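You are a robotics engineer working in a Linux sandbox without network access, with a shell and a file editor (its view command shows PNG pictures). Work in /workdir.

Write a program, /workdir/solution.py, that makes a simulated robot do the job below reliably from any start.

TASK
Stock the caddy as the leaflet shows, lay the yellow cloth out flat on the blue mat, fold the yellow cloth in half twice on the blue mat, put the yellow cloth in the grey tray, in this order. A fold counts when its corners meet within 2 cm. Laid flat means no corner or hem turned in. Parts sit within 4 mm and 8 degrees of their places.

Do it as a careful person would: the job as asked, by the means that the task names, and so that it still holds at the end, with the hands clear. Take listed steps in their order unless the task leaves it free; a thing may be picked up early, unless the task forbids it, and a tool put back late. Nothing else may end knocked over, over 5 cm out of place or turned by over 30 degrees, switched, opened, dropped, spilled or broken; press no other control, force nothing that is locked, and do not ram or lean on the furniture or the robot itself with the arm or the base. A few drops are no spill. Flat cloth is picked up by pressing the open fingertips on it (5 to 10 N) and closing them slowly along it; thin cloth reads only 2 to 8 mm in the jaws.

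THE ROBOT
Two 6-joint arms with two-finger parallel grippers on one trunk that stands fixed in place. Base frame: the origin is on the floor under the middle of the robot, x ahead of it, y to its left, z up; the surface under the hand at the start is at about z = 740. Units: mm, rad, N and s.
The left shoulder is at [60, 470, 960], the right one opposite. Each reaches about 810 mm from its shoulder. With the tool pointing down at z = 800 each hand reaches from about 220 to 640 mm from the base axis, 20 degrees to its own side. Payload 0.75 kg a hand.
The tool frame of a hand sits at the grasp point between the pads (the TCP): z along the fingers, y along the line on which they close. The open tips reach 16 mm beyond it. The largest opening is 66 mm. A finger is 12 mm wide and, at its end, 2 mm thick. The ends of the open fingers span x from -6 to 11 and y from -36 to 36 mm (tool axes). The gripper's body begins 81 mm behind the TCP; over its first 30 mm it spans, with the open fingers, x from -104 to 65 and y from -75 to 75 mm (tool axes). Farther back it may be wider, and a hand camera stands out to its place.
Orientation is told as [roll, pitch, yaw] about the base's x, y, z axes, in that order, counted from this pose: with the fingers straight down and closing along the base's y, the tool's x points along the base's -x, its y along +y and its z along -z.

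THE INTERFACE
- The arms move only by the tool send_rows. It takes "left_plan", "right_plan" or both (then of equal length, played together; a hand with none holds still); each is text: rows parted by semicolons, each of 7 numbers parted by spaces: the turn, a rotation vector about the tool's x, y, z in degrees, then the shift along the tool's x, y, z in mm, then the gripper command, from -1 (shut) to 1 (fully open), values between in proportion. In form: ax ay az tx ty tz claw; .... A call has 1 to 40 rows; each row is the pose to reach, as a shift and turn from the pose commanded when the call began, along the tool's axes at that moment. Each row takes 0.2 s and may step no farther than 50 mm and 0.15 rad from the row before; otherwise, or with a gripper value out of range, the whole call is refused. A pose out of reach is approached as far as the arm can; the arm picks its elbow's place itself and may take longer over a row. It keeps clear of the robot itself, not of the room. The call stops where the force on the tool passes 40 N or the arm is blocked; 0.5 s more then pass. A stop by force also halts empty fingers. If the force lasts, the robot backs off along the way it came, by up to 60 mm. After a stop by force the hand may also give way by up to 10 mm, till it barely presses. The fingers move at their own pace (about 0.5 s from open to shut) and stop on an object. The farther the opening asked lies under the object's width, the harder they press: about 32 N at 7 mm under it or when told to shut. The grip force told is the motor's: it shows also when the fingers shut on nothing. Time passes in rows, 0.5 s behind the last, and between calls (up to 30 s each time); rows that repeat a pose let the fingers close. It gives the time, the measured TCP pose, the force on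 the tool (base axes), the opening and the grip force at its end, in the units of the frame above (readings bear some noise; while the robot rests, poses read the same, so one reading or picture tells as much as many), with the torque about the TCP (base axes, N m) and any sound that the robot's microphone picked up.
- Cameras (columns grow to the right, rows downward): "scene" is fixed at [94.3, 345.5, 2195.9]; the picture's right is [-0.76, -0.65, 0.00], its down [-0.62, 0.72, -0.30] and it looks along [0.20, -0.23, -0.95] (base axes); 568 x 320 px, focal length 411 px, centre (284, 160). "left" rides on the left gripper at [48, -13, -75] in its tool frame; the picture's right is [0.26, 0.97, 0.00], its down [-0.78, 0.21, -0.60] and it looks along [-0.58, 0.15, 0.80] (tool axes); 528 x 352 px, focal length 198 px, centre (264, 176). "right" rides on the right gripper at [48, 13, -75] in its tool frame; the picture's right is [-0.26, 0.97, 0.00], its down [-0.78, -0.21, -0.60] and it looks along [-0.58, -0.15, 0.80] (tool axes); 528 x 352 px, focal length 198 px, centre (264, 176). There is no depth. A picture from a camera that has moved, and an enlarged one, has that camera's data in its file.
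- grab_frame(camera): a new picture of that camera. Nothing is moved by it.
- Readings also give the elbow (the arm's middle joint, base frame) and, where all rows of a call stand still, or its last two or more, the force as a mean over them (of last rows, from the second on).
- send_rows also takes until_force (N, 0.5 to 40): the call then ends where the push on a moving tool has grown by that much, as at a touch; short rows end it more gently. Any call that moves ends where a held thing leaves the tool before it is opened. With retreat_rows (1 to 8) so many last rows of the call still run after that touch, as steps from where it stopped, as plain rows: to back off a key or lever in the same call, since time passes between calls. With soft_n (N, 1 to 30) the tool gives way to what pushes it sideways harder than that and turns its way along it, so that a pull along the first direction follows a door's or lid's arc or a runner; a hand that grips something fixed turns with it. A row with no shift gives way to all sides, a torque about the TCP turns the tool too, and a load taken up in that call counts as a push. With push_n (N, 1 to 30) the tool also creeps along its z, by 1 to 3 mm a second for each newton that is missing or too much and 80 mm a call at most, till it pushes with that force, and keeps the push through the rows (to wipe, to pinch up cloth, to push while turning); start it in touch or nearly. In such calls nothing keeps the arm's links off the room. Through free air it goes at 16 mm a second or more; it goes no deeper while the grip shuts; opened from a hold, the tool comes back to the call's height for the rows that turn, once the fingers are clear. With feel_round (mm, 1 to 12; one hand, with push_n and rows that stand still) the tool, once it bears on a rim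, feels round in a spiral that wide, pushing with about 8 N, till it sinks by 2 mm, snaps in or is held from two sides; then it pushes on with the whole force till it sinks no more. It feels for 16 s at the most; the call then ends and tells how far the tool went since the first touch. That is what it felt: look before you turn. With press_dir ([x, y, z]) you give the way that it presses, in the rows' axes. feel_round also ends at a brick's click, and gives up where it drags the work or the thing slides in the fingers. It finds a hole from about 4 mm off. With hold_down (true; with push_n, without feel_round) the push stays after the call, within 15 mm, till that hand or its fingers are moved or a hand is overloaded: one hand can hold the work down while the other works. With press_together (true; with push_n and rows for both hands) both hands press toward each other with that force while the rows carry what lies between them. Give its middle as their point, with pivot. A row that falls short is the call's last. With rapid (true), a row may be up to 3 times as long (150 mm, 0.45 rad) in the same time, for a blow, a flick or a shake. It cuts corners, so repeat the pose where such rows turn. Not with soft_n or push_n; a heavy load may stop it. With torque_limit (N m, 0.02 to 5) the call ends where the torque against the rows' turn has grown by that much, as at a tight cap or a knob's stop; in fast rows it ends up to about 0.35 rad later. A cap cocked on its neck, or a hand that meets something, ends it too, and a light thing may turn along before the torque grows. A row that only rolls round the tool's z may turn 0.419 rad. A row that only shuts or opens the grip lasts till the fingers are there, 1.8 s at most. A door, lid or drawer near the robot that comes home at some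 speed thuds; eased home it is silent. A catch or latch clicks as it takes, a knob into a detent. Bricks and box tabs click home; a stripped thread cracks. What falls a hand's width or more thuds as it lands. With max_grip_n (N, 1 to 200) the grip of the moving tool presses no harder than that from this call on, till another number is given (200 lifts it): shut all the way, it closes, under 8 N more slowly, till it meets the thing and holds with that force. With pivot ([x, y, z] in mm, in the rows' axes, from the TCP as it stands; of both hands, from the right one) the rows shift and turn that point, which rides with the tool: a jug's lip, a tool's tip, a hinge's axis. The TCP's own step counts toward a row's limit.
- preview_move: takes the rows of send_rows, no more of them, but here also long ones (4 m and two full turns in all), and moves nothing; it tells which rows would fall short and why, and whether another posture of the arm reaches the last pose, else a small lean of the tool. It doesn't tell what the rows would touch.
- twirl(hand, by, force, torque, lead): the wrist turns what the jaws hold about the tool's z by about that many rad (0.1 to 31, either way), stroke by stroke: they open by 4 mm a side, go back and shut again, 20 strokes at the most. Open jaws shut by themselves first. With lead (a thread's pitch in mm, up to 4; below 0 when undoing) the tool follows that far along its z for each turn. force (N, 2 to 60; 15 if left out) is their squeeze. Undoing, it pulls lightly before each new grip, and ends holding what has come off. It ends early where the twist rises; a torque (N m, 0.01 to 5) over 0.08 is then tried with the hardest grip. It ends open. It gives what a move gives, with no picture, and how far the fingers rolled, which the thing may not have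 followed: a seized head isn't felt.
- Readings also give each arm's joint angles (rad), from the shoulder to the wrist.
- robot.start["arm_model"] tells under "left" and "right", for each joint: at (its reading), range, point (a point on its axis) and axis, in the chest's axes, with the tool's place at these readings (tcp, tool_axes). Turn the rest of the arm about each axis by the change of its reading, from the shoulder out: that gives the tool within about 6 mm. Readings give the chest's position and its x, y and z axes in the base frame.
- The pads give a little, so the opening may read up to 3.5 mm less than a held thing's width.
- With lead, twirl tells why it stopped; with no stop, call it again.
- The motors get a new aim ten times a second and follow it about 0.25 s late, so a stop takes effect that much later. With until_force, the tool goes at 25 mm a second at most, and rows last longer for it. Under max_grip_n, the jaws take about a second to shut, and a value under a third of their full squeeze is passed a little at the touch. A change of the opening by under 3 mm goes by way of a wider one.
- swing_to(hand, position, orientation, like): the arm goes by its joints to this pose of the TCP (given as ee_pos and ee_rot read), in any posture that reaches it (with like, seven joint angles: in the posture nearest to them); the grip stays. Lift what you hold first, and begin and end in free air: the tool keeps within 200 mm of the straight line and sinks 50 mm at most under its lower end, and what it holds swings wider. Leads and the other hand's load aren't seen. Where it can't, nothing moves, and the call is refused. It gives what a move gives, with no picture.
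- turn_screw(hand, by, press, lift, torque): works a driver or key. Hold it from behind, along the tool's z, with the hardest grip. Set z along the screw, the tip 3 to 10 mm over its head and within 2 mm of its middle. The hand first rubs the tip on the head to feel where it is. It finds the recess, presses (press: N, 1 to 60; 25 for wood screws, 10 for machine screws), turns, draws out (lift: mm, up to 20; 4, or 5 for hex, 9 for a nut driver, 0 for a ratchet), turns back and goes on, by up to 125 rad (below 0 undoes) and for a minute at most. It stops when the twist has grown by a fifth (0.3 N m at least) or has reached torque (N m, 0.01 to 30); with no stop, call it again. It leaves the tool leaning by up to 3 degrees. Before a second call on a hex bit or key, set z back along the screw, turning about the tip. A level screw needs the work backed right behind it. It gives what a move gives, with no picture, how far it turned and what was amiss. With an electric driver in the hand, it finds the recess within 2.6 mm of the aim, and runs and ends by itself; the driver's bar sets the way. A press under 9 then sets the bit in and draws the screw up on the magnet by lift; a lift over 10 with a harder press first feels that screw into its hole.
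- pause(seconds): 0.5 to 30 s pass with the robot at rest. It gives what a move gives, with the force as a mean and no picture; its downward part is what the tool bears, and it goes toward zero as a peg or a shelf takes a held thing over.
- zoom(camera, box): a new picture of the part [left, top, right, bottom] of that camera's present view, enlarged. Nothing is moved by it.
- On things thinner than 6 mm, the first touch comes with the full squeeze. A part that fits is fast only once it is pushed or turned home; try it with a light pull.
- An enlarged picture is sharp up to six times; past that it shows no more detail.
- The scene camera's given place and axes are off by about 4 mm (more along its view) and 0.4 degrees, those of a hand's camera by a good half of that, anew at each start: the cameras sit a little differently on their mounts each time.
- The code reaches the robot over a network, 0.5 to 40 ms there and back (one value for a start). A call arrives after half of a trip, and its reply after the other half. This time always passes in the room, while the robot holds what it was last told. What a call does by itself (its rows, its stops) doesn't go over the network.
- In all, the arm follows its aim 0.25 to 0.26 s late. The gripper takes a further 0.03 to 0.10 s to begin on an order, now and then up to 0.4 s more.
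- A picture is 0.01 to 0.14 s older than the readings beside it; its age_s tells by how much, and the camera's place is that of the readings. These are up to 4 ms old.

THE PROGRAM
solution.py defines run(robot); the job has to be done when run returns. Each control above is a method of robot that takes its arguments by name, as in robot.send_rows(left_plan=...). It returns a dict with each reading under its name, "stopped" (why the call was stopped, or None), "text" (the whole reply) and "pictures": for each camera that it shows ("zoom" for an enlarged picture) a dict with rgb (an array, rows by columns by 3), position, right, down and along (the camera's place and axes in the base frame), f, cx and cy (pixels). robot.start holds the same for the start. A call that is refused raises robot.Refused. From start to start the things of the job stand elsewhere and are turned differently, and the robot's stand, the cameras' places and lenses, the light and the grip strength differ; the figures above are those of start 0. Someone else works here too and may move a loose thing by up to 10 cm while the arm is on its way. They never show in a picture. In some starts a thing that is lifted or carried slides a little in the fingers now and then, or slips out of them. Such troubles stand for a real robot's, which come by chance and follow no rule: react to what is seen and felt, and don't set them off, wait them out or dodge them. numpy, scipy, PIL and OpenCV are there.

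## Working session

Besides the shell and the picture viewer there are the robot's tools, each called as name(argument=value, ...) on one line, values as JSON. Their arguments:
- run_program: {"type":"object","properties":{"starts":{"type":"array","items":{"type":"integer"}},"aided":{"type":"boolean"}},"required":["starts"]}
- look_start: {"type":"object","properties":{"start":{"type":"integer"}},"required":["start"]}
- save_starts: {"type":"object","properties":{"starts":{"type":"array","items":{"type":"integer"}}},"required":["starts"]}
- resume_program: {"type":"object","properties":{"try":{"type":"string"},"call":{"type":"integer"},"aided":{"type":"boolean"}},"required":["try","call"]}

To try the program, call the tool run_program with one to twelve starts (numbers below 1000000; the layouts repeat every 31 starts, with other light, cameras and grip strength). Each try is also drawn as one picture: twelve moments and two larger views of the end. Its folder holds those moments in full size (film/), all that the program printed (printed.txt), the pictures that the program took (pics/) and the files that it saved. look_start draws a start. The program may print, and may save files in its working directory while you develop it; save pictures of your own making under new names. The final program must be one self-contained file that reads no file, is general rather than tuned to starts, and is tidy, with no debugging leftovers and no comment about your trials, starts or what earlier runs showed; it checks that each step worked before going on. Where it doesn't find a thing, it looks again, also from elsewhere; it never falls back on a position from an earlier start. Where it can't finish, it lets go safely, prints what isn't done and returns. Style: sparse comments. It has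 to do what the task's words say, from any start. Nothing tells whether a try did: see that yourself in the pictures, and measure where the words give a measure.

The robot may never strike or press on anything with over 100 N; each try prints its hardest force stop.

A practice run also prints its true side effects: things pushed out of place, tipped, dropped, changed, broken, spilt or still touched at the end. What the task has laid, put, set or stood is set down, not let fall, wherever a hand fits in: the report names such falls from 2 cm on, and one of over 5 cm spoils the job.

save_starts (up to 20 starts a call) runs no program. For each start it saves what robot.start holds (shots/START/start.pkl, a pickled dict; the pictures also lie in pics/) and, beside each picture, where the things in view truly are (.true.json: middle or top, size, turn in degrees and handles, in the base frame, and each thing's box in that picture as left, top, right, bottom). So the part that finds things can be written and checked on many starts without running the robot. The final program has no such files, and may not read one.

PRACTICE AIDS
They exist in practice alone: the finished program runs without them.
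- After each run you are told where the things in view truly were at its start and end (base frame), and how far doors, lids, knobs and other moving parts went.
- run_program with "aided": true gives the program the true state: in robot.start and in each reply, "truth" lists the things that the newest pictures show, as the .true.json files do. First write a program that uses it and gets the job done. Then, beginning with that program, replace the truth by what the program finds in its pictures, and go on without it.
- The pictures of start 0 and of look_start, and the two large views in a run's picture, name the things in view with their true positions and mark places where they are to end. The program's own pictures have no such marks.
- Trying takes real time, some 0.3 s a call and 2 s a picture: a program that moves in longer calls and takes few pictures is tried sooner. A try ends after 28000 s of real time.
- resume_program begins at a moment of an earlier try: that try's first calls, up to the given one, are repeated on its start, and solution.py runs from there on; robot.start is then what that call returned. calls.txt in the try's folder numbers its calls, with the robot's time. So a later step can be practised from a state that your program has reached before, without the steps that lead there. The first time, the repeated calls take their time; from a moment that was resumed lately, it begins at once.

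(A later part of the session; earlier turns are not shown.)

```bash
cd /workdir && wc -l src/*.py && cat build.sh && cat src/core.py
```

```text
   458 src/cloth.py
   386 src/core.py
    27 src/core0.py
    20 src/exp1.py
     8 src/exp10.py
     9 src/exp11.py
    50 src/exp12.py
    16 src/exp13.py
    15 src/exp14.py
    11 src/exp15.py
    18 src/exp2.py
     6 src/exp3.py
    17 src/exp4.py
    16 src/exp5.py
    10 src/exp6.py
    45 src/exp7.py
    23 src/exp8.py
    33 src/exp9.py
    33 src/expl.py
   141 src/fold.py
   114 src/fold_old.py
   113 src/job.py
    79 src/logger.py
   212 src/stock.py
   523 src/vision.py
  2383 total
#!/bin/bash
cd /workdir; cat src/core.py src/vision.py src/job.py src/stock.py src/cloth.py src/fold.py src/logger.py src/$1.py > solution.py; python3 -m py_compile solution.py; date
"""Stock the cleaning caddy, then spread, fold and tray the yellow cloth."""
import functools
import itertools
import re

import cv2
import numpy as np
from scipy.spatial import cKDTree
from scipy.spatial.transform import Rotation

HANDS = ('left', 'right')
UP = np.array([0., 0., 1.])
TABLE = 740.
MAT_TOP = TABLE + 2
OPEN = 66.
TIP = 16.


class Failed(Exception):
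    pass


# ---------------------------------------------------------------- geometry

def norm(v):
    return np.linalg.norm(v, axis=-1)


def unit(v):
    v = np.asarray(v, float)
    return v / (norm(v)[..., None] + 1e-12)


def at(xy, z):
    return np.array([xy[0], xy[1], z], float)


def heading(v):
    return np.arctan2(v[1], v[0])


def toward(angle):
    return np.array([np.cos(angle), np.sin(angle)])


def perp(v):
    return np.array([-v[1], v[0]])


def wrap(angle, period=2 * np.pi):
    return (angle + period / 2) % period - period / 2


def rot(x, y=None, z=None):
    return cv2.Rodrigues(np.array(x if y is None else [x, y, z], float))[0]


def rotvec(R):
    return Rotation.from_matrix(R).as_rotvec()


def pose(p=(0, 0, 0), R=np.eye(3)):
    T = np.eye(4)
    T[:3, :3], T[:3, 3] = R, p
    return T


def nudge(x):
    return pose(x[:3], rot(x[3:6]))


def inv(T):
    return pose(-T[:3, :3].T @ T[:3, 3], T[:3, :3].T)


def apply(T, X):
    return np.asarray(X, float) @ T[:3, :3].T + T[:3, 3]


def shifted(T, d):
    return pose(T[:3, 3] + d, T[:3, :3])


def drawn_back(T, distance):
    return shifted(T, -distance * T[:3, 2])


def blend(A, B, t):
    turn = rotvec(A[:3, :3].T @ B[:3, :3])
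    return pose(A[:3, 3] + t * (B[:3, 3] - A[:3, 3]), A[:3, :3] @ rot(t * turn))


def resampled(poses, count):
    places = np.arange(1, count) * (len(poses) - 1) / count
    return [blend(poses[int(t)], poses[int(t) + 1], t % 1) for t in places] + poses[-1:]


def leaning(p, yaw, lean):
    """Tool at p, its jaws closing level and across yaw, its fingers leaning toward yaw."""
    return pose(p, rot(0, 0, yaw) @ rot(0, -lean, 0) @ DOWN)


def tips(T):
    return T[:3, 3] + TIP * T[:3, 2]


def camera_pose(picture):
    axes = np.array([picture['right'], picture['down'], picture['along']]).T
    return pose(picture['position'], Rotation.from_matrix(axes).as_matrix())


# ---------------------------------------------------------------- arms

UPPER = np.array([59.55, 0., 300.])
FORE = 300.
WRIST = 199.8
FLANGE = np.array([[0., 0., 1.], [0., 1., 0.], [-1., 0., 0.]])
DOWN = np.diag([-1., 1., -1.])
REACH = 590.
STIFFNESS = np.array([43., 265., 227., 78., 37., 10.])
FRICTION = np.array([.002, .011, .008, .001, .003, .001])


def block(low, high, counts):
    """Points through a solid between two rectangles, each given as (z, x0, x1, y0, y1)."""
    u, v, w = (g.ravel() for g in np.meshgrid(*[np.linspace(0, 1, n) for n in counts]))
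    z, x0, x1, y0, y1 = np.outer(low, 1 - w) + np.outer(high, w)
    return np.c_[x0 + u * (x1 - x0), y0 + v * (y1 - y0), z]


@functools.lru_cache(None)
def hand_shape(side, gap):
    """Convex pieces of a hand in its tool frame; the first two are the fingers' ends."""
    g, cam = gap / 2, -13 if side == 'left' else 13
    end = block((TIP, -6, 6, g, g + 2), (-45, -29, 29, g + 5, g + 27), (4, 2, 7))
    root = block((-45, -29, 29, g + 5, g + 27), (-72, -24, 24, g + 5, g + 28), (4, 2, 3))
    return [end, end * [1, -1, 1], root, root * [1, -1, 1],
            block((-72, -22, 22, -75, 75), (-97, -22, 22, -75, 75), (4, 11, 2)),
            block((-73, 22, 66, cam - 11, cam + 11), (-96, 22, 66, cam - 11, cam + 11), (4, 3, 2)),
            block((-103, -105, -28, -24, 24), (-148, -105, -28, -24, 24), (6, 4, 3)),
            block((-97, -30, 30, -28, 28), (-225, -30, 30, -32, 32), (3, 3, 6))]


class Arm:
    """Kinematics of one arm, as its motors read it and as it truly stands."""

    def __init__(self, side, model, chest):
        self.side = side
        self.shoulder = np.array(model['point'][1]) + np.round(chest)
        self.limits = np.delete(np.array(model['range']), 2, 0)
        self.error = np.zeros(21)
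        self.mount = None
        self.read = self.aim = self.goal = None
        self.gap = self.opening = OPEN
        self.way = np.zeros(6)
        self.trim = np.zeros(6)

    def elbow(self, q):
        return self.shoulder + rot(0, 0, q[0]) @ rot(0, q[1], 0) @ UPPER

    def forward(self, q):
        R = rot(0, 0, q[0]) @ rot(0, q[1], 0)
        p = self.shoulder + R @ UPPER
        R = R @ rot(0, q[2] - np.pi / 2, 0) @ rot(q[3], 0, 0)
        p = p + R[:, 0] * FORE
        R = R @ rot(0, q[4], 0) @ rot(q[5], 0, 0)
        return pose(p + R[:, 0] * WRIST, R @ FLANGE)

    def joints(self, T):
        w = T[:3, 3] - WRIST * T[:3, 2] - self.shoulder
        upper = norm(UPPER)
        d = np.clip(norm(w), 50, upper + FORE - 1)
        slope = np.arctan2(norm(w[:2]), w[2])
        a = slope - np.arccos((upper ** 2 + d * d - FORE ** 2) / (2 * upper * d))
        b = slope + np.arccos((FORE ** 2 + d * d - upper ** 2) / (2 * FORE * d))
        a -= np.arctan2(UPPER[0], UPPER[2])
        M = (rot(0, 0, heading(w)) @ rot(0, b - np.pi / 2, 0)).T @ T[:3, :3] @ FLANGE.T
        return np.array([heading(w), a, b - a, np.arctan2(M[1, 0], -M[2, 0]),
                         np.arccos(np.clip(M[0, 0], -1, 1)), np.arctan2(M[0, 1], M[0, 2])])

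    def reaches(self, T, spare=0.):
        q = self.joints(T)
        return (norm(T[:3, 3] - WRIST * T[:3, 2] - self.shoulder) < REACH + 3 - spare
                and q[4] > .15 and abs(q[3]) < 1.9
                and (q > self.limits[:, 0] + .15).all() and (q < self.limits[:, 1] - .15).all())

    def true_pose(self, q, error=None):
        e = self.error if error is None else error
        base = pose(self.shoulder) @ nudge(e[6:12]) @ pose(-self.shoulder)
        bend = e[12:15] * np.sin([q[1] + .2, q[1] + q[2], q[1] + q[2] + q[4]])
        return base @ self.forward(q + e[:6] + [0, bend[0], bend[1], 0, bend[2], 0])

    def camera_on_tool(self, error=None):
        e = self.error if error is None else error
        return self.mount @ nudge(e[15:21])

    def joints_for(self, T):
        guess = T
        for _ in range(4):
            q = self.joints(guess)
            guess = self.forward(q) @ inv(self.true_pose(q)) @ T
        return self.joints(guess)

    @property
    def q(self):
        return self.joints(self.read)

    @property
    def tool(self):
        return self.true_pose(self.q)

    def shape(self, T, gap, links=4):
        """Convex pieces of the hand and of so many links behind it, in the base frame."""
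        q = self.joints(T)
        pieces = [apply(T, piece) for piece in hand_shape(self.side, round(gap))]
        chain = [T[:3, 3] - WRIST * T[:3, 2], self.elbow(q),
                 self.shoulder + rot(0, 0, q[0]) @ rot(0, q[1], 0) @ (UPPER * UP),
                 self.shoulder, at(self.shoulder, TABLE + 60)]
        for a, b, r in zip(chain, chain[1:], (32, 45, 35, 75)[:links]):
            along, across = unit(b - a), at(perp(toward(q[0])), 0)
            frame = pose(a, np.c_[np.cross(across, along), across, along])
            pieces.append(apply(frame, block((-20, -r, r, -r - 14, r + 14),
                                             (norm(b - a) + 20, -r, r, -r - 14, r + 14), (2, 3, 7))))
        return pieces

    def lead(self, q, way):
        """How far the motors must aim past q to beat gravity and friction."""
        out = np.sin(q[1] + .2)
        sag = np.array([0, -.007 - .016 * out, -.008 * np.sin(q[1] + q[2]), 0, 0, 0])
        return sag + way * FRICTION * [1, .5 + out, 1, 1, 1, 1] + self.trim

    def bend_for(self, q, force):
        """How far the motors must aim past q for the fingertips to press down with this force."""
        rise = np.array([tips(self.forward(q + d))[2] for d in np.eye(6) * 1e-3]) - tips(self.forward(q))[2]
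        return -force * rise / STIFFNESS

    @property
    def grips(self):
        return self.gap > self.opening + .5

    def bearing(self, p):
        return heading(np.asarray(p)[:2] - self.shoulder[:2])

    def pointing(self, p, yaw=None, lean=0., length=WRIST):
        """Tool at p, fingers down, leaning outward by at least `lean` and as far as reach needs."""
        b = self.bearing(p)
        R = rot(0, 0, b if yaw is None else yaw) @ DOWN
        axis = at(-perp(toward(b)), 0)
        while lean < 1.2 and norm(p - length * (rot(lean * axis) @ R)[:, 2] - self.shoulder) > REACH:
            lean += .01
        return pose(p, rot(lean * axis) @ R)

    def tips_at(self, p, yaw=None, lean=0.):
        """As pointing, for the point between the fingertips."""
        T = self.pointing(p, yaw, lean, WRIST + TIP)
        return shifted(T, -TIP * T[:3, 2])

    def route(self, A, B):
        """A straight way from A to B on which the wrist stays within its range."""
        qa, qb = self.joints(A), self.joints(B)
        n = int(max(norm(B[:3, 3] - A[:3, 3]) / 40, abs(qb - qa).max() / .22)) + 1
        return [self.within_reach(pose(blend(A, B, t)[:3, 3], self.forward(qa + t * (qb - qa))[:3, :3]))
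                for t in np.arange(1, n) / n] + [B]

    def within_reach(self, T):
        w = T[:3, 3] - WRIST * T[:3, 2] - self.shoulder
        return shifted(T, -unit(w * [1, 1, 0]) * max(0, norm(w) - REACH))


class Body:
    """The robot's controls in terms of true tool poses."""

    def __init__(self, robot):
        self.robot = robot
        start = robot.start
        self.arms = {h: Arm(h, start['arm_model'][h], start['chest position']) for h in HANDS}
        self.left, self.right = self.arms['left'], self.arms['right']
        self.take(start)
        for arm in self.arms.values():
            arm.aim = arm.goal = arm.read
            arm.mount = inv(arm.read) @ camera_pose(start['pictures'][arm.side])

    def take(self, reply):
        self.reply = reply
        for h, arm in self.arms.items():
            R = Rotation.from_euler('xyz', reply[h + '_ee_rot']).as_matrix() @ DOWN
            arm.read = pose(reply[h + '_ee_pos'], R)
            arm.gap = reply[h + '_finger_gap']
            arm.force = np.array(reply.get(h + '_mean force', reply[h + '_contact_force']))

    def swing(self, arm, T):
        q = arm.joints_for(T)
        arm.way = np.sign(q - arm.q)
        arm.trim[:] = 0
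        aim = arm.forward(q + arm.lead(q, arm.way))
        sign = -1 if arm.side == 'left' else 1
        self.take(self.robot.swing_to(
            hand=arm.side, position=aim[:3, 3].tolist(),
            orientation=Rotation.from_matrix(aim[:3, :3] @ DOWN).as_euler('xyz').tolist(),
            like=np.insert(q * [sign, 1, 1, sign, 1, sign], 2, 0).tolist()))
        arm.aim, arm.goal = aim, T

    def play(self, rows):
        """rows: for each arm a list of (aimed pose, opening). True if all of them ran."""
        gripping = [arm for arm in rows if arm.grips and rows[arm][-1][1] <= arm.opening]
        while all(rows.values()):
            rows, plans = self.within_limits(rows), {}
            for arm, steps in rows.items():
                lines = []
                for T, opening in steps[:40]:
                    D = inv(arm.aim) @ T
                    numbers = [*np.degrees(rotvec(D[:3, :3])), *D[:3, 3], 2 * opening / OPEN - 1]
                    lines.append(' '.join('%.3f' % v for v in numbers))
                plans[arm.side + '_plan'] = '; '.join(lines)
            self.take(self.robot.send_rows(**plans))
            slip = re.search(r'row (\d+).*left the tool', self.reply['stopped'] or '')
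            done = int(slip[1]) if slip else 40
            for arm, steps in rows.items():
                arm.aim, arm.opening = steps[:done][-1]
            if self.reply['stopped'] or 'out of reach' in self.reply['text']:
                for arm in rows:
                    arm.aim = arm.read
                if not (slip and all(arm.grips for arm in gripping)):
                    for arm in rows:
                        arm.goal = arm.tool
                    return False
            rows = {arm: steps[done:] for arm, steps in rows.items()}
        return True

    def follow(self, paths, speed=150., opening=None, rest=0):
        """Lead the arms together through their lists of poses."""
        count = max(len(path) for path in paths.values())
        paths = {arm: resampled([arm.goal, *path], count) for arm, path in paths.items()}
        rows = {arm: [] for arm in paths}
        last = {arm: (arm.goal, arm.q) for arm in paths}
        for k in range(count):
            moves = [inv(last[arm][0]) @ path[k] for arm, path in paths.items()]
            n = max(max(norm(D[:3, 3]) / (.2 * speed), norm(rotvec(D[:3, :3])) / .12) for D in moves)
            n = max(1, int(np.ceil(n)))
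            for arm, path in paths.items():
                begin, before = last[arm]
                for i in range(1, n + 1):
                    q = arm.joints_for(blend(begin, path[k], i / n))
                    arm.way = np.clip(arm.way + (q - before) / .003, -1, 1)
                    rows[arm].append(arm.forward(q + arm.lead(q, arm.way)))
                    before = q
                last[arm] = path[k], before
        for arm, aims in rows.items():
            arm.goal = paths[arm][-1]
            rows[arm] = [(T, arm.opening if opening is None else opening) for T in aims + aims[-1:] * rest]
        return self.play(rows)

    @staticmethod
    def within_limits(rows):
        fine = {arm: [(arm.aim, arm.opening)] for arm in rows}
        for row in zip(*rows.values()):
            steps = [inv(fine[arm][-1][0]) @ T for arm, (T, _) in zip(rows, row)]
            n = 1 + int(max(max(norm(D[:3, 3]) / 49, norm(rotvec(D[:3, :3])) / .145) for D in steps))
            for arm, (T, opening) in zip(rows, row):
                begin = fine[arm][-1][0]
                fine[arm] += [(blend(begin, T, i / n), opening) for i in range(1, n + 1)]
        return {arm: steps[1:] for arm, steps in fine.items()}

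    def move(self, arm, *poses, **options):
        return self.follow({arm: poses}, **options)

    def correct(self, *arms, share=1.):
        """From now on, make up for what these arms, free in the air, miss their goals by."""
        for arm in arms:
            arm.trim = np.clip(arm.trim + share * (arm.joints_for(arm.goal) - arm.q), -.04, .04)

    def jaws(self, arms, opening, steps=1, sink=0.):
        """Open or shut in even steps; rows that also move the hand keep an even pace."""
        shares = np.arange(1, steps + 1) / steps
        return self.play({arm: [(shifted(arm.aim, -sink * t * UP), arm.opening + t * (opening - arm.opening))
                                for t in [*shares, 1]] for arm in arms})

    def press(self, slides, stages):
        """At their goals, bear down through these stages of (force, opening), a row each, sliding by so much."""
        rows = {arm: [] for arm in slides}
        for arm, slide in slides.items():
            for (force, opening), t in zip(stages, np.linspace(0, 1, len(stages))):
                q = arm.joints_for(shifted(arm.goal, t * slide))
                rows[arm].append((arm.forward(q + arm.lead(q, arm.way) + arm.bend_for(q, force)), opening))
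            arm.goal = shifted(arm.goal, slide)
        return self.play({arm: steps + steps[-1:] for arm, steps in rows.items()})
```

```bash
cd /workdir && cat src/vision.py src/job.py
```

```text
# ---------------------------------------------------------------- pictures

BENCH, MAT, DARK, PALE, RED, BLUE, YELLOW, BROWN, GREEN, OTHER = (1 << k for k in range(10))
ANY = 1023
GROUND = BENCH | MAT


def colour_classes(rgb):
    logs = np.log(rgb + 8)
    a, b = logs[..., 0] - logs[..., 1], logs[..., 2] - logs[..., 1]
    light = rgb.mean(-1)
    grey = (abs(a - .01) < .19) & (abs(b + .04) < .2)
    rules = [(light < 22, DARK), (a > .78 - .35 * np.minimum(b + .3, 0), RED),
             ((a > np.maximum(.25, -.45 * b)) & (b > -1.1), BROWN),
             ((a > -.1) & (b < -.42), YELLOW), ((a < -.3) & (b < -.41), GREEN),
             ((a < -.39) & (b > .2), BLUE), ((a < .05) & (b > .16), MAT),
             ((a < -.18), BENCH), (grey & (light < 98), DARK), (grey, PALE)]
    return np.select([r for r, _ in rules], [c for _, c in rules], OTHER).astype(np.uint16)


class View:
    """A picture with its colours balanced and classed; what the robot hides has class 0."""

    def __init__(self, world, camera, picture):
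        self.world, self.arm = world, world.body.arms.get(camera)
        self.f, self.centre = picture['f'], np.array([picture['cx'], picture['cy']])
        self.told = camera_pose(picture)
        if self.arm:
            self.q = self.arm.joints(self.told @ inv(self.arm.mount))
        rgb = cv2.GaussianBlur(np.asarray(picture['rgb'], np.float32), (0, 0), .7)
        r, g, b = rgb.transpose(2, 0, 1)
        samples = [((g > 1.3 * r) & (g < 1.95 * r) & (g > 1.04 * b) & (b > 1.06 * r), (78, 120, 98)),
                   ((b > 1.3 * g) & (b < 2 * g) & (g > r) & (g < 1.5 * r) & (b > 50), (69, 82, 128))]
        seen, colour = max(samples, key=lambda s: s[0].sum())
        if seen.sum() > 3000:
            world.gains[camera] = np.float32(colour / np.median(rgb[seen], 0))
        self.rgb = rgb * world.gains.get(camera, 1)
        self.size = np.array(rgb.shape[1::-1])
        self.colours = colour_classes(self.rgb)
        self.classes = self.colours * ~self.robot_mask()

    def robot_mask(self):
        mask = np.zeros(self.rgb.shape[:2], np.uint8)
        into = inv(self.pose())
        for arm in self.world.body.arms.values():
            pieces = arm.shape(arm.tool, arm.gap)[:4 if arm is self.arm else None]
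            for piece in pieces:
                X = apply(into, piece)
                if (X[:, 2] > 8).sum() > 2:
                    cv2.fillConvexPoly(mask, cv2.convexHull(np.int32(self.pixels(X[X[:, 2] > 8]))), 1)
        spread = int(self.f * (.03 if self.arm else .01))
        near = cv2.dilate(mask, np.ones((2 * spread + 1,) * 2, np.uint8))
        dark = cv2.dilate(np.uint8(self.colours & (DARK | PALE | OTHER) > 0) * near, np.ones((5, 5), np.uint8))
        return dark > 0

    def pose(self, x=None):
        x = self.world.x if x is None else x
        if not self.arm:
            return self.told @ nudge(x[SCENE])
        error = x[ARM[self.arm.side]]
        return self.arm.true_pose(self.q, error) @ self.arm.camera_on_tool(error)

    def pixels(self, X):
        return X[..., :2] / np.maximum(X[..., 2:], 1) * self.f + self.centre - .5

    def project(self, X):
        return self.pixels(apply(inv(self.pose()), X))

    def on_plane(self, uv, z):
        C = self.pose()
        d = (np.asarray(uv, float) + .5 - self.centre) / self.f
        d = d @ C[:3, :2].T + C[:3, 2]
        return C[:3, 3] + d * ((z - C[2, 3]) / np.minimum(d[..., 2:], -1e-3))

    def read(self, image, uv):
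        """The image at these pixels, 0 outside it."""
        flat = np.clip(uv, -9, 9000).astype(np.float32).reshape(-1, 2)
        rows = np.resize(flat, (-(-len(flat) // 4096), 4096, 2))
        out = cv2.remap(image, rows, None, cv2.INTER_LINEAR if image.dtype == np.float32 else cv2.INTER_NEAREST)
        return out.reshape(-1, *image.shape[2:])[:len(flat)].reshape(uv.shape[:-1] + image.shape[2:])

    def find_edges(self, uv, normal, reach, inner, outer, lenience):
        """How far along each normal the picture has an edge, at best from an inner to an outer class."""
        s = np.arange(-np.ceil(reach.max()) - 3, np.ceil(reach.max()) + 3.1, .5)
        line = uv[:, None] + s[:, None] * normal[:, None]
        rgb, classes = self.read(self.rgb, line), self.read(self.classes, line)
        fits = (classes[:, :-10] & inner[:, None] > 0) & (classes[:, 10:] & outer[:, None] > 0)
        step = rgb[:, 6:-4] - rgb[:, 4:-6]
        shade = (outer == DARK)[:, None]
        strength = np.where(shade, np.maximum(-step.sum(-1), 0) / 1.7, norm(step))
        fits &= np.where(shade, rgb[:, 10:].sum(-1) < .88 * rgb[:, :-10].sum(-1), classes[:, :-10] != classes[:, 10:])
        s = s[5:-5]
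        rated = strength * np.maximum(fits, lenience) * (abs(s) <= reach[:, None]) * (1 - .3 * abs(s) / reach[:, None])
        best = rated.argmax(1)
        near = np.clip(best[:, None] + np.arange(-3, 4), 0, len(s) - 1)
        weights = np.take_along_axis(strength, near, 1) ** 2 + 1e-9
        return (weights * s[near]).sum(1) / weights.sum(1), rated.max(1) > 3.5


# ---------------------------------------------------------------- things

def ring(count):
    return np.c_[toward(np.arange(count) * 2 * np.pi / count).T, np.zeros(count)]


def outline(half, spacing):
    """Points on a rectangle's sides and their outward normals."""
    points, normals = [], []
    for out in ring(4).round():
        side = np.cross(UP, out)
        length = abs(side[:2]) @ half - 5
        for t in np.linspace(-length, length, int(2 * length / spacing) + 2):
            points.append(out * at(half, 0) + t * side)
            normals.append(out)
    return np.array(points), np.array(normals)


def edge_set(X, out, inner, outer, along=None):
    along = np.cross(UP, out) if along is None else along
    return [np.broadcast_to(v, np.shape(X)) for v in (X, along, out)] + \
        [np.broadcast_to(v, len(X)) for v in (inner, outer)]


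class Thing:
    """A rigid thing whose frame lies in the middle of its foot."""
    yaws = np.zeros(1)
    grid, least, enough, lenience = 6., .55, 50, 0.
    slack = (6, 6, .01, 1e-4, 1e-4, .05)

    def __init__(self, name):
        self.name = name
        self.base = self.slot = self.world = self.holder = None
        self.stocked = False

    def local(self, x=None):
        return self.base @ nudge((self.world.x if x is None else x)[self.slot])

    @property
    def pose(self):
        return self.holder.tool @ self.local() if self.holder else self.local()

    @property
    def xy(self):
        return self.pose[:2, 3]

    @property
    def yaw(self):
        return heading(self.pose[:, 0])

    def bonus(self, view, place):
        return 0.

    def hides(self, eye, X):
        return np.zeros(len(X), bool)


class Slab(Thing):
    def __init__(self, name, size, colour, around, period):
        super().__init__(name)
        self.half, self.height = np.array(size[:2]) / 2, size[2]
        self.colour, self.around, self.radius = colour, around, norm(self.half)
        self.yaws = np.arange(-period / 2, period / 2, np.pi / 36)

    def probes(self):
        X, out = outline(self.half, self.half[0] / 2.5)
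        top = self.height * UP
        return [(np.vstack([top, X - 7 * out + top, X[::3] / 2 + top]), self.colour),
                (X + 9 * out + top, ANY & ~self.colour)]

    def hull(self, margin=0.):
        x, y = self.half + margin
        return block((0, -x, x, -y, y), (self.height, -x, x, -y, y), (4, 4, 2))

    def edges(self, eye):
        X, out = outline(self.half, self.half[0] / 22)
        X[:, 2] = np.where(((eye - X) * out).sum(1) > 0, 0, self.height)
        return [edge_set(X, out, self.colour, self.around)]

    def beyond(self, xy):
        """How far these points lie outside the outline; below 0 within it."""
        return (abs((xy - self.xy) @ self.pose[:2, :2]) - self.half).max(-1)

    def distance(self, X):
        d = np.c_[abs(X[:, :2]) - self.half, X[:, 2] - self.height]
        return norm(np.maximum(d, 0)) + np.minimum(d.max(1), 0)


class Tray(Slab):
    FLOOR = 4.

    def __init__(self):
        super().__init__('grey tray', (215, 215, 20), PALE, GROUND, np.pi / 2)

    def distance(self, X):
        hollow = np.minimum((self.half - 3 - abs(X[:, :2])).min(1), X[:, 2] - self.FLOOR)
        return np.maximum(super().distance(X), hollow)


class Caddy(Slab):
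    FLOOR = 6.
    slack = (6, 6, 1, .008, .008, .06)

    def __init__(self, parts):
        super().__init__('caddy', (190, 124, 34), DARK, GROUND, 2 * np.pi)
        self.parts = parts

    def probes(self):
        (top, colour), (around, _) = super().probes()
        return [(top, ANY & ~GROUND if self.parts[0].stocked else colour), (around, ANY & ~DARK)]

    def bonus(self, view, place):
        light, signs = view.rgb.mean(-1) * (view.classes & (DARK | PALE) > 0), []
        for p in self.parts:
            if p.stocked:
                axis = at(p.hole, 0) + np.outer(np.linspace(45, p.levels[1], 6), UP)
                signs.append(view.read(view.classes, place(axis)) & p.colour > 0)
            else:
                top, hole = (view.read(light, place(at(p.hole, self.height) + ring(6) * (p.bore + d))) for d in (5, -5))
                signs.append(np.clip(3 * (top - hole) / (top + 1), -1, 1) * (top > 0) * (hole > 0))
        return np.hstack(signs).mean(-1)

    def edges(self, eye):
        return super().edges(eye) + [edge_set(at(p.hole, self.height) + ring(32) * p.bore, -ring(32), DARK | PALE, DARK)
                                     for p in self.parts if not p.stocked]

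    def hides(self, eye, X):
        t = (self.height - eye[2]) / np.minimum(X[:, 2] - eye[2], -1)
        return (X[:, 2] < self.height - 1) & (abs(eye[:2] + t[:, None] * (X - eye)[:, :2]) < self.half).all(1)

    def seat(self, part):
        return apply(self.pose, at(part.hole, self.FLOOR))


class Leaflet(Thing):
    """A card folded like a tent; its x axis points from the printed side to the back."""
    HALF, HEIGHT = np.array([96., 210.]), 265.
    yaws = np.arange(-.5, .51, .05)
    grid, radius = 8., 231.

    def face(self, across, up):
        return np.array([[self.HALF[0] * (z / self.HEIGHT - 1), y, z] for z in up for y in across])

    def probes(self):
        across = np.linspace(-200, 200, 7)
        return [(np.vstack([self.face([0], [8]), self.face(across, [8]), self.face([-203, 203], [40, 80, 120])]), PALE),
                (np.vstack([self.face(across, [0]) - [9, 0, 0], self.face([-222, 222], [3, 25, 50])]), ANY & ~PALE)]

    def distance(self, X):
        slope = unit([self.HEIGHT, self.HALF[0]])
        d = np.c_[(abs(X[:, 0]) - self.HALF[0]) * slope[0] + X[:, 2] * slope[1],
                  abs(X[:, 1]) - self.HALF[1], X[:, 2] - self.HEIGHT]
        return norm(np.maximum(d, 0)) + np.minimum(d.max(1), 0) - 8


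class Part(Thing):
    """A container, given by its profile of (height, radius), and its hole in the caddy."""
    grid, least, enough, lenience = 3., .3, 20, .45
    slack = (7, 7, .3, .002, .002, 1e-4)

    def __init__(self, name, profile, cap_from, colour, cap_colour, grip_at, hole, bore):
        super().__init__(name)
        self.levels, self.radii = np.array(profile, float).T
        self.radius, self.height = self.radii[0], self.levels[-1]
        self.cap_from, self.colour, self.cap_colour = cap_from, colour, cap_colour
        self.grip_at, self.hole, self.bore = grip_at, np.array(hole, float), bore

    def radius_at(self, z):
        return np.interp(z, self.levels, self.radii)

    def probes(self):
        r, heights = self.radius, self.levels[1] * np.array([.14, .3, .92])
        return [(np.array([[r * np.cos(a), r * np.sin(a), z] for z in heights for a in (0, -.5, .5)]), self.colour),
                (np.array([[0, s * (r + 7), z] for z in heights for s in (-1, 1)] + [[r + 8, 0, 0]]), ANY & ~self.colour),
                (np.array([[0, s * self.radii[-1] / 2, self.height - 5] for s in (-1, 0, 1)]), self.cap_colour)]

    def hull(self, margin=0.):
        return np.vstack([ring(8) * (self.radius + margin) + z * UP
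                          for z in np.linspace(-margin, self.height + margin, 4)])

    def crosses(self, eye, X, before):
        """Whether the sight lines to X meet the part, before X or anywhere."""
        d = X - eye
        middle = (at((0, 0), self.height / 2) - eye) @ d.T / norm(d) ** 2
        t = middle[:, None] + np.linspace(-.6, .6, 101) * self.height / norm(d)[:, None]
        P = eye + t[..., None] * d[:, None]
        inside = (P[..., 2] > 0) & (P[..., 2] < self.height) & (norm(P[..., :2]) < self.radius_at(P[..., 2]))
        return (inside & ((t < 1) | (not before))).any(1)

    def hides(self, eye, X):
        return self.crosses(eye, X, True)

    def edges(self, eye):
        sets = []
        z = np.arange(2, self.height - 1, 3.)
        r = self.radius_at(z)
        straight = abs(self.radius_at(z + 1.5) - self.radius_at(z - 1.5)) < .05
        z, r = z[straight], r[straight]
        for side in (-1, 1):
            out = np.c_[toward(heading(eye) + side * np.arccos(np.minimum(r / norm(eye[:2]), 1))).T, 0 * z]
            sets.append((out * r[:, None] + np.outer(z, UP), out, 0 * out + UP))
        for z, r in zip(self.levels, self.radii):
            out = ring(48 if z == 0 else 28)
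            sets.append((out * r + z * UP, out, np.cross(UP, out)))
        X, out, along = (np.vstack(v) for v in zip(*sets))
        on = ~self.crosses(eye, X + .6 * out, False)
        colour = np.where(X[:, 2] > self.cap_from, self.cap_colour, self.colour)
        sets = [edge_set(X[on], out[on], colour[on], ANY & ~colour[on], along[on])]
        if not self.colour & self.cap_colour:
            out = ring(28)
            X = out * self.radius_at(self.cap_from + .2) + self.cap_from * UP
            on = (unit(eye - X) * out).sum(1) > .15
            sets.append(edge_set(X[on], UP, self.colour, self.cap_colour, np.cross(UP, out[on])))
        return sets

    def distance(self, X):
        d = np.stack([norm(X[:, :2])[:, None] - self.radii[1:], X[:, 2:] - self.levels[1:]], -1)
        return (norm(np.maximum(d, 0)) + np.minimum(d.max(-1), 0)).min(1)


def leaflet_parts():
    """The parts in the leaflet's order."""
    return [
        Part('alcohol dispenser', [(0, 26), (69, 26), (78, 17), (84, 17), (98, 21)], 78, PALE, PALE | DARK, 60, (-60, 26.4), 26.6),
        Part('flux remover can', [(0, 21), (98, 21.2), (120, 20.8), (125, 15.5)], 98, RED, DARK, 84, (7, 28), 21.6),
        Part('lacquer bottle', [(0, 19), (66, 19), (74, 13.3), (92, 13.3)], 74, BLUE, PALE, 60, (66, 28), 19.6),
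        Part('swab tube', [(0, 16.5), (91, 16.5), (91.1, 17.2), (104, 17)], 91, YELLOW, PALE, 78, (-60, -36.6), 17.1),
        Part('flux bottle', [(0, 13.5), (64, 13.5), (73, 7.5), (88, 7.5), (100, 2.5)], 73, BROWN, DARK, 58, (7, -35), 14.1),
        Part('solder tube', [(0, 10.5), (68, 10.5), (68.1, 11.2), (80, 11)], 68, GREEN, PALE | DARK, 60, (66, -35), 11.1)]


# ---------------------------------------------------------------- what stands where
< truncated lines 333-342 >
... filter over the places of things and the errors of arms and cameras."""

    def __init__(self, body):
        self.body, self.gains = body, {}
        self.parts = leaflet_parts()
        self.caddy = Caddy(self.parts)
        self.mat = Slab('blue mat', (390, 390, 2), MAT, BENCH, np.pi / 2)
        self.tray = Tray()
        self.leaflet = Leaflet('leaflet')
        self.things = [self.mat, self.tray, self.leaflet, self.caddy] + self.parts
        self.x = np.zeros(54 + 6 * len(self.things))
        self.P = np.eye(len(self.x))
        self.forget(SCENE, [4, 4, 8, .007, .007, .007])
        for k, thing in enumerate(self.things):
            thing.world, thing.slot = self, slice(54 + 6 * k, 60 + 6 * k)
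        for side, arm in body.arms.items():
            arm.error = self.x[ARM[side]]
            self.forget(ARM[side], ARM_SPREAD)
            self.tie_fingertips(arm)

    def forget(self, slot, spread):
        self.x[slot] = self.P[slot, :] = self.P[:, slot] = 0
        self.loosen(slot, spread)

    def loosen(self, slot, spread):
        self.P[slot, slot] += np.diag(np.square(spread))

    def put(self, thing, T, spread=None, holder=None):
        thing.base, thing.holder = T, holder
        self.forget(thing.slot, thing.slack if spread is None else spread)

    def tie_fingertips(self, arm):
        """However the joints err, the fingertips lie within some millimetres of their reading."""
        slot = ARM[arm.side]
        q = arm.joints(arm.pointing(at((420, arm.shoulder[1] / 3), TABLE + 100)))
        H = np.array([arm.true_pose(q, e)[:3, 3] - arm.forward(q)[:3, 3] for e in np.eye(21) * 1e-4]).T / 1e-4
        P = self.P[slot, slot]
        P -= P @ H.T @ np.linalg.solve(H @ P @ H.T + 25 * np.eye(3), H @ P)

    def look(self, camera):
        return View(self, camera, self.body.robot.grab_frame(camera=camera)['pictures'][camera])

    def zoom(self, camera, points):
        """An enlarged picture that holds these points."""
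        arm, whole = self.body.arms.get(camera), self.body.robot.start['pictures'][camera]
        C = arm.tool @ arm.camera_on_tool() if arm else camera_pose(whole) @ nudge(self.x[SCENE])
        size = np.array(whole['rgb'].shape[1::-1])
        X = apply(inv(C), points)
        uv = np.clip(X[:, :2] / np.maximum(X[:, 2:], 1) * whole['f'] + size / 2, 0, size)
        half = size / 2 * max((np.ptp(uv, axis=0) / size).max(), 1 / 6)
        if half[0] > .45 * size[0]:
            return self.look(camera)
        middle = np.clip((uv.min(0) + uv.max(0)) / 2, half, size - half)
        box = [int(round(v)) for v in (*(middle - half), *(middle + half))]
        return View(self, camera, self.body.robot.zoom(camera=camera, box=box)['pictures']['zoom'])

    def ground(self, xy):
        for slab, top in ((self.tray, TABLE + Tray.FLOOR), (self.mat, MAT_TOP)):
            if slab.base is not None and slab.beyond(xy) < 0:
                return top
        return TABLE

    def rate(self, thing, views, xy, yaw):
        """How well the thing, standing at each of these places, explains the views."""
        groups = thing.probes()
        hits, shown = np.zeros((2, len(groups), len(xy)))
        bonus = 0.
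        for view in views:
            angle = heading((view.pose()[:2, 3] - xy).T) if isinstance(thing, Part) else yaw
            c, s = np.cos(angle)[:, None], np.sin(angle)[:, None]

            def place(X):
                return view.project(np.stack([xy[:, :1] + c * X[:, 0] - s * X[:, 1],
                                              xy[:, 1:] + s * X[:, 0] + c * X[:, 1], TABLE + X[:, 2] + 0 * c], -1))
            weight = np.minimum(norm(np.ptp(place(groups[0][0][::3]), axis=1)) / 14, 1) ** 2
            for k, (X, colour) in enumerate(groups):
                classes = view.read(view.classes, place(X))
                hits[k] += weight * (classes & colour > 0).mean(1)
                shown[k] += weight * (classes > 0).mean(1)
            bonus = bonus + thing.bonus(view, place)
        share = hits / (shown + .08)
        share[2:] = .5 + .5 * share[2:]
        return share.prod(0) * (1 + bonus / (shown[0] + .08))

    def gone(self, thing, views):
        """Whether the views show bare bench where the thing stood."""
        X = apply(thing.pose, thing.hull() * [.6, .6, .8])
        classes = np.hstack([view.read(view.classes, view.project(X)) for view in views])
        return (classes & GROUND > 0).sum() > .35 * (classes > 0).sum() + 2

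    def search(self, thing, views, near=None, within=150.):
        """Put the thing where the views show it best; False if they do not show it."""
        xy = np.stack(np.meshgrid(*[np.arange(*r, thing.grid) for r in WORK_AREA]), -1).reshape(-1, 2)
        if near is not None:
            xy = xy[norm(xy - near) < within]
        if isinstance(thing, (Part, Caddy)):
            xy = xy[norm(xy - self.body.left.shoulder[:2]) < 830]
        for other in self.things[1:3]:
            if other.base is not None and other is not thing:
                xy = xy[other.distance(apply(inv(other.pose), np.c_[xy, np.full(len(xy), TABLE)])) > 0]
        X, colour = thing.probes()[0]
        if not isinstance(thing, Leaflet):
            X = X[::3] * UP if isinstance(thing, Part) else ring(8) * (thing.half.min() - 12) + X[0]
        X = np.c_[xy, np.full(len(xy), TABLE)][:, None] + X[:9]
        classes = np.hstack([view.read(view.classes, view.project(X)) for view in views])
        xy = xy[(classes & colour > 0).sum(1) > (.6 if isinstance(thing, Slab) else .25) * (classes > 0).sum(1) + .5]
        if not len(xy):
            return False
        scores = np.array([self.rate(thing, views, xy, np.full(len(xy), yaw)) for yaw in thing.yaws])
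        turn, spot = np.unravel_index(scores.argmax(), scores.shape)
        note('search', thing.name, xy[spot], np.degrees(thing.yaws[turn]), scores.max(), len(xy))
        if scores.max() < thing.least:
            return False
        z = self.ground(xy[spot]) if isinstance(thing, Part) else TABLE
        self.put(thing, pose(at(xy[spot], z), rot(0, 0, thing.yaws[turn])))
        return True

    def seen_from(self, view, thing, x):
        """The thing's pose in the camera's frame under the state x."""
        T = thing.local(x)
        if thing.holder is view.arm is not None:
            return inv(view.arm.camera_on_tool(x[ARM[view.arm.side]])) @ T
        return inv(view.pose(x) @ nudge(x[SHAKE])) @ T

    def visible_edges(self, view, thing, T):
        eye = inv(T)[:3, 3]
        X, along, out, inner, outer = (np.concatenate(v) for v in zip(*thing.edges(eye)))
        uv = view.pixels(apply(T, X))
        normal = unit((view.pixels(apply(T, X + .1 * along)) - uv)[:, ::-1] * [1, -1])
        normal *= np.sign(((view.pixels(apply(T, X + .1 * out)) - uv) * normal).sum(1))[:, None]
        shown = (view.read(view.classes, uv + 3 * normal) > 0) & (view.read(view.classes, uv - 3 * normal) > 0)
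        shown &= apply(T, X)[:, 2] > 20
        for other in [self.caddy] + self.parts:
            if other is not thing and other.base is not None:
                into = inv(other.pose) @ thing.pose
                shown &= ~other.hides(apply(into, eye), apply(into, X))
        return X[shown], uv[shown], normal[shown], inner[shown], outer[shown]

    def fit(self, view, thing, least=.5):
        """Match the thing's edges and learn from them. None if too little of it shows."""
        self.forget(SHAKE, [.25] * 3 + [.0008] * 3)
        x, L = self.x.copy(), np.linalg.cholesky(self.P + 1e-12 * np.eye(len(self.x)))
        used = np.r_[SHAKE, thing.slot, ARM[view.arm.side] if view.arm else SCENE]
        for shrink in (1, .5, .2, 0):
            T = self.seen_from(view, thing, x)
            X, uv, normal, inner, outer = self.visible_edges(view, thing, T)
            if len(X) < thing.enough:
                return None
            H = np.zeros((len(X), len(x)))
            for k in used:
                moved = self.seen_from(view, thing, x + 1e-5 * (np.arange(len(x)) == k))
                H[:, k] = ((view.pixels(apply(moved, X)) - uv) * normal).sum(1) / 1e-5
            A = H @ L
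            blur = np.hypot(.6, .3 * view.f / np.median(apply(T, X)[:, 2]))
            reach = np.minimum(2.5 * norm(A), 45) * shrink + 3.5 * blur
            offset, found = view.find_edges(uv, normal, reach, inner, outer, thing.lenience)
            target, miss = offset + H @ (x - self.x), offset
            for scale in np.geomspace(reach.max() / 2, blur, 8):
                weight = found / (1 + (miss / scale / 1.5) ** 2) ** 2 / max(blur, scale / 2) ** 2 * min(1, 40 / len(X))
                info = np.eye(len(x)) + A.T @ (A * weight[:, None])
                y = np.linalg.solve(info, A.T @ (weight * target))
                miss = target - A @ y
            x = self.x + L @ y
        good = found & (abs(miss) < 2.2 * blur)
        note('fit', thing.name, view.arm.side if view.arm else 'scene', good.sum(), '/', len(X), 'rms', float(np.sqrt(np.mean(miss[good] ** 2))) if good.any() else 0, 'y', norm(y), 'd', (x - self.x)[thing.slot] * [1, 1, 1, 57, 57, 57])
        self.debug = uv + normal * (offset - miss)[:, None], good; snap(view, self, thing.name)  # DEV
        if good.mean() < least or norm(y) > 7:
            return False
        self.x[:] = x
        P = L @ np.linalg.solve(info, L.T)
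        self.P = (P + P.T) / 2
        return True

    def clearance(self, X, ignore=()):
        """The least distance from these points to anything that stands on the bench."""
        least = min(60., np.maximum(X[:, 0] - PLINTH[0], X[:, 2] - PLINTH[1]).min())
        for thing in self.things[1:]:
            if thing.base is not None and thing not in ignore and not thing.holder:
                local = apply(inv(thing.pose), X)
                local = local[norm(local[:, :2]) < thing.radius + least]
                least = thing.distance(local).min(initial=least)
        return least


# ---------------------------------------------------------------- looking round

HIGH = TABLE + 290


class Worker:
    def __init__(self, body, world):
        self.body, self.world = body, world

    def room(self, arm, T, gap, ignore=()):
        """The least distance of hand, forearm and load, at this pose, from the other things."""
        X = arm.shape(T, gap, 1)
        X += [apply(T @ p.local(), p.hull()) for p in self.world.parts if p.holder is arm and p not in ignore]
        return self.world.clearance(np.vstack(X), ignore)

    def way_to(self, arm, T):
        """Up, across above whatever stands between, and down to T."""
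        A = arm.goal
        for z in np.arange(max(min(A[2, 3], T[2, 3]), TABLE + 50), HIGH + 200, 25):
            up, over = (arm.within_reach(shifted(P, max(0, z - P[2, 3]) * UP)) for P in (A, T))
            way = [up] + arm.route(up, over)
            if z > HIGH or all(self.room(arm, P, OPEN) > 16 for P in way[1:-1]):
                return way + [T]
        return arm.route(A, T)

    def travel(self, arm, T, **options):
        arm.trim *= .5
        return self.body.move(arm, *self.way_to(arm, T), **{'speed': 230., 'rest': 1, **options})

    def park(self, arm):
        self.travel(arm, arm.pointing(at(arm.shoulder[:2] * [1, 1.35] + [270, 0], HIGH)))

    def find_mat(self):
        world = self.world
        for arm in (None, self.body.left):
            if arm:
                self.park(arm)
            view = world.look('scene')
            if world.search(world.mat, [view]) and world.fit(view, world.mat):
                return view
        raise Failed('the blue mat was not found')

    def calibrate(self, arm):
        """Look at the mat in several postures to learn how arm and camera truly stand."""
        world, views, fitted = self.world, [], 0
        out = toward(arm.bearing(world.mat.xy))
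        distance = norm(world.mat.xy - arm.shoulder[:2])
        for back, aside, z, spin, lean in ((90, 110, 300, -1.3, -.1), (170, 0, 400, 0, -.2),
                                           (90, -110, 300, 1.3, -.1), (260, 0, 220, 0, .25)):
            p = at(arm.shoulder[:2] + out * min(distance - back, 500) + perp(out) * aside, TABLE + z)
            self.travel(arm, arm.pointing(p, arm.bearing(p) + spin, lean), opening=OPEN)
            views.append(world.look(arm.side))
            fitted += bool(world.fit(views[-1], world.mat))
        if fitted < 2:
            raise Failed('the %s hand camera does not find the mat' % arm.side)
        return views

    def sweep(self, arm, stations):
        views = []
        for bearing, distance, spin in stations:
            bearing, spin = np.sign(arm.shoulder[1]) * np.array([bearing, spin])
            p = at(arm.shoulder[:2] + toward(bearing) * distance, HIGH + 20)
            self.travel(arm, arm.pointing(p, bearing + spin))
            views += [self.world.look(arm.side)]
        return views + [self.overview()]

    def overview(self):
        return self.world.zoom('scene', block((TABLE, 230, 800, -120, 640), (TABLE + 120, 230, 800, -120, 640), (2, 2, 2)))

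    def locate(self, thing, views, near=None):
        world = self.world
        before = thing.base, world.x.copy(), world.P.copy()
        if world.search(thing, views, near):
            if isinstance(thing, Leaflet) or any([world.fit(view, thing, .45) for view in views]):
                return True
        thing.base, world.x[:], world.P = before
        return False

    def seek(self, thing):
        """Look for a thing from more and more places."""
        views = []
        for stations in ([(-.9, 470, 0), (-.1, 400, 0)], [(-.5, 560, .9), (-1.1, 300, -.6), (.2, 500, -1)]):
            views += self.sweep(self.body.right if thing is self.world.tray else self.body.left, stations)
            if self.locate(thing, views):
                return views
        raise Failed('the %s was not found' % thing.name)

    def refresh(self, views, *others):
        """Follow whatever has been moved since it was last seen."""
        world = self.world
        for thing in world.things[3:]:
            if thing.base is not None and not (thing.holder or thing.stocked or thing in others) \
                    and world.gone(thing, views):
                note('GONE', thing.name)
                self.locate(thing, views, thing.xy)
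        for part in world.parts:
            if part.stocked:
                world.put(part, pose(world.caddy.seat(part)))

    def survey(self):
        body, world = self.body, self.world
        for arm in body.arms.values():
            body.swing(arm, arm.tool)
        self.park(body.right)
        scene = self.find_mat()
        views = self.calibrate(body.left)
        views = self.sweep(body.left, [(-.5, 520, .3), (0, 480, -.4), (0, 250, -.3)]) + views + [scene]
        for thing in world.things[1:]:
            if not self.locate(thing, views) and thing is not world.tray:
                self.seek(thing)
        return views  # DEV
```

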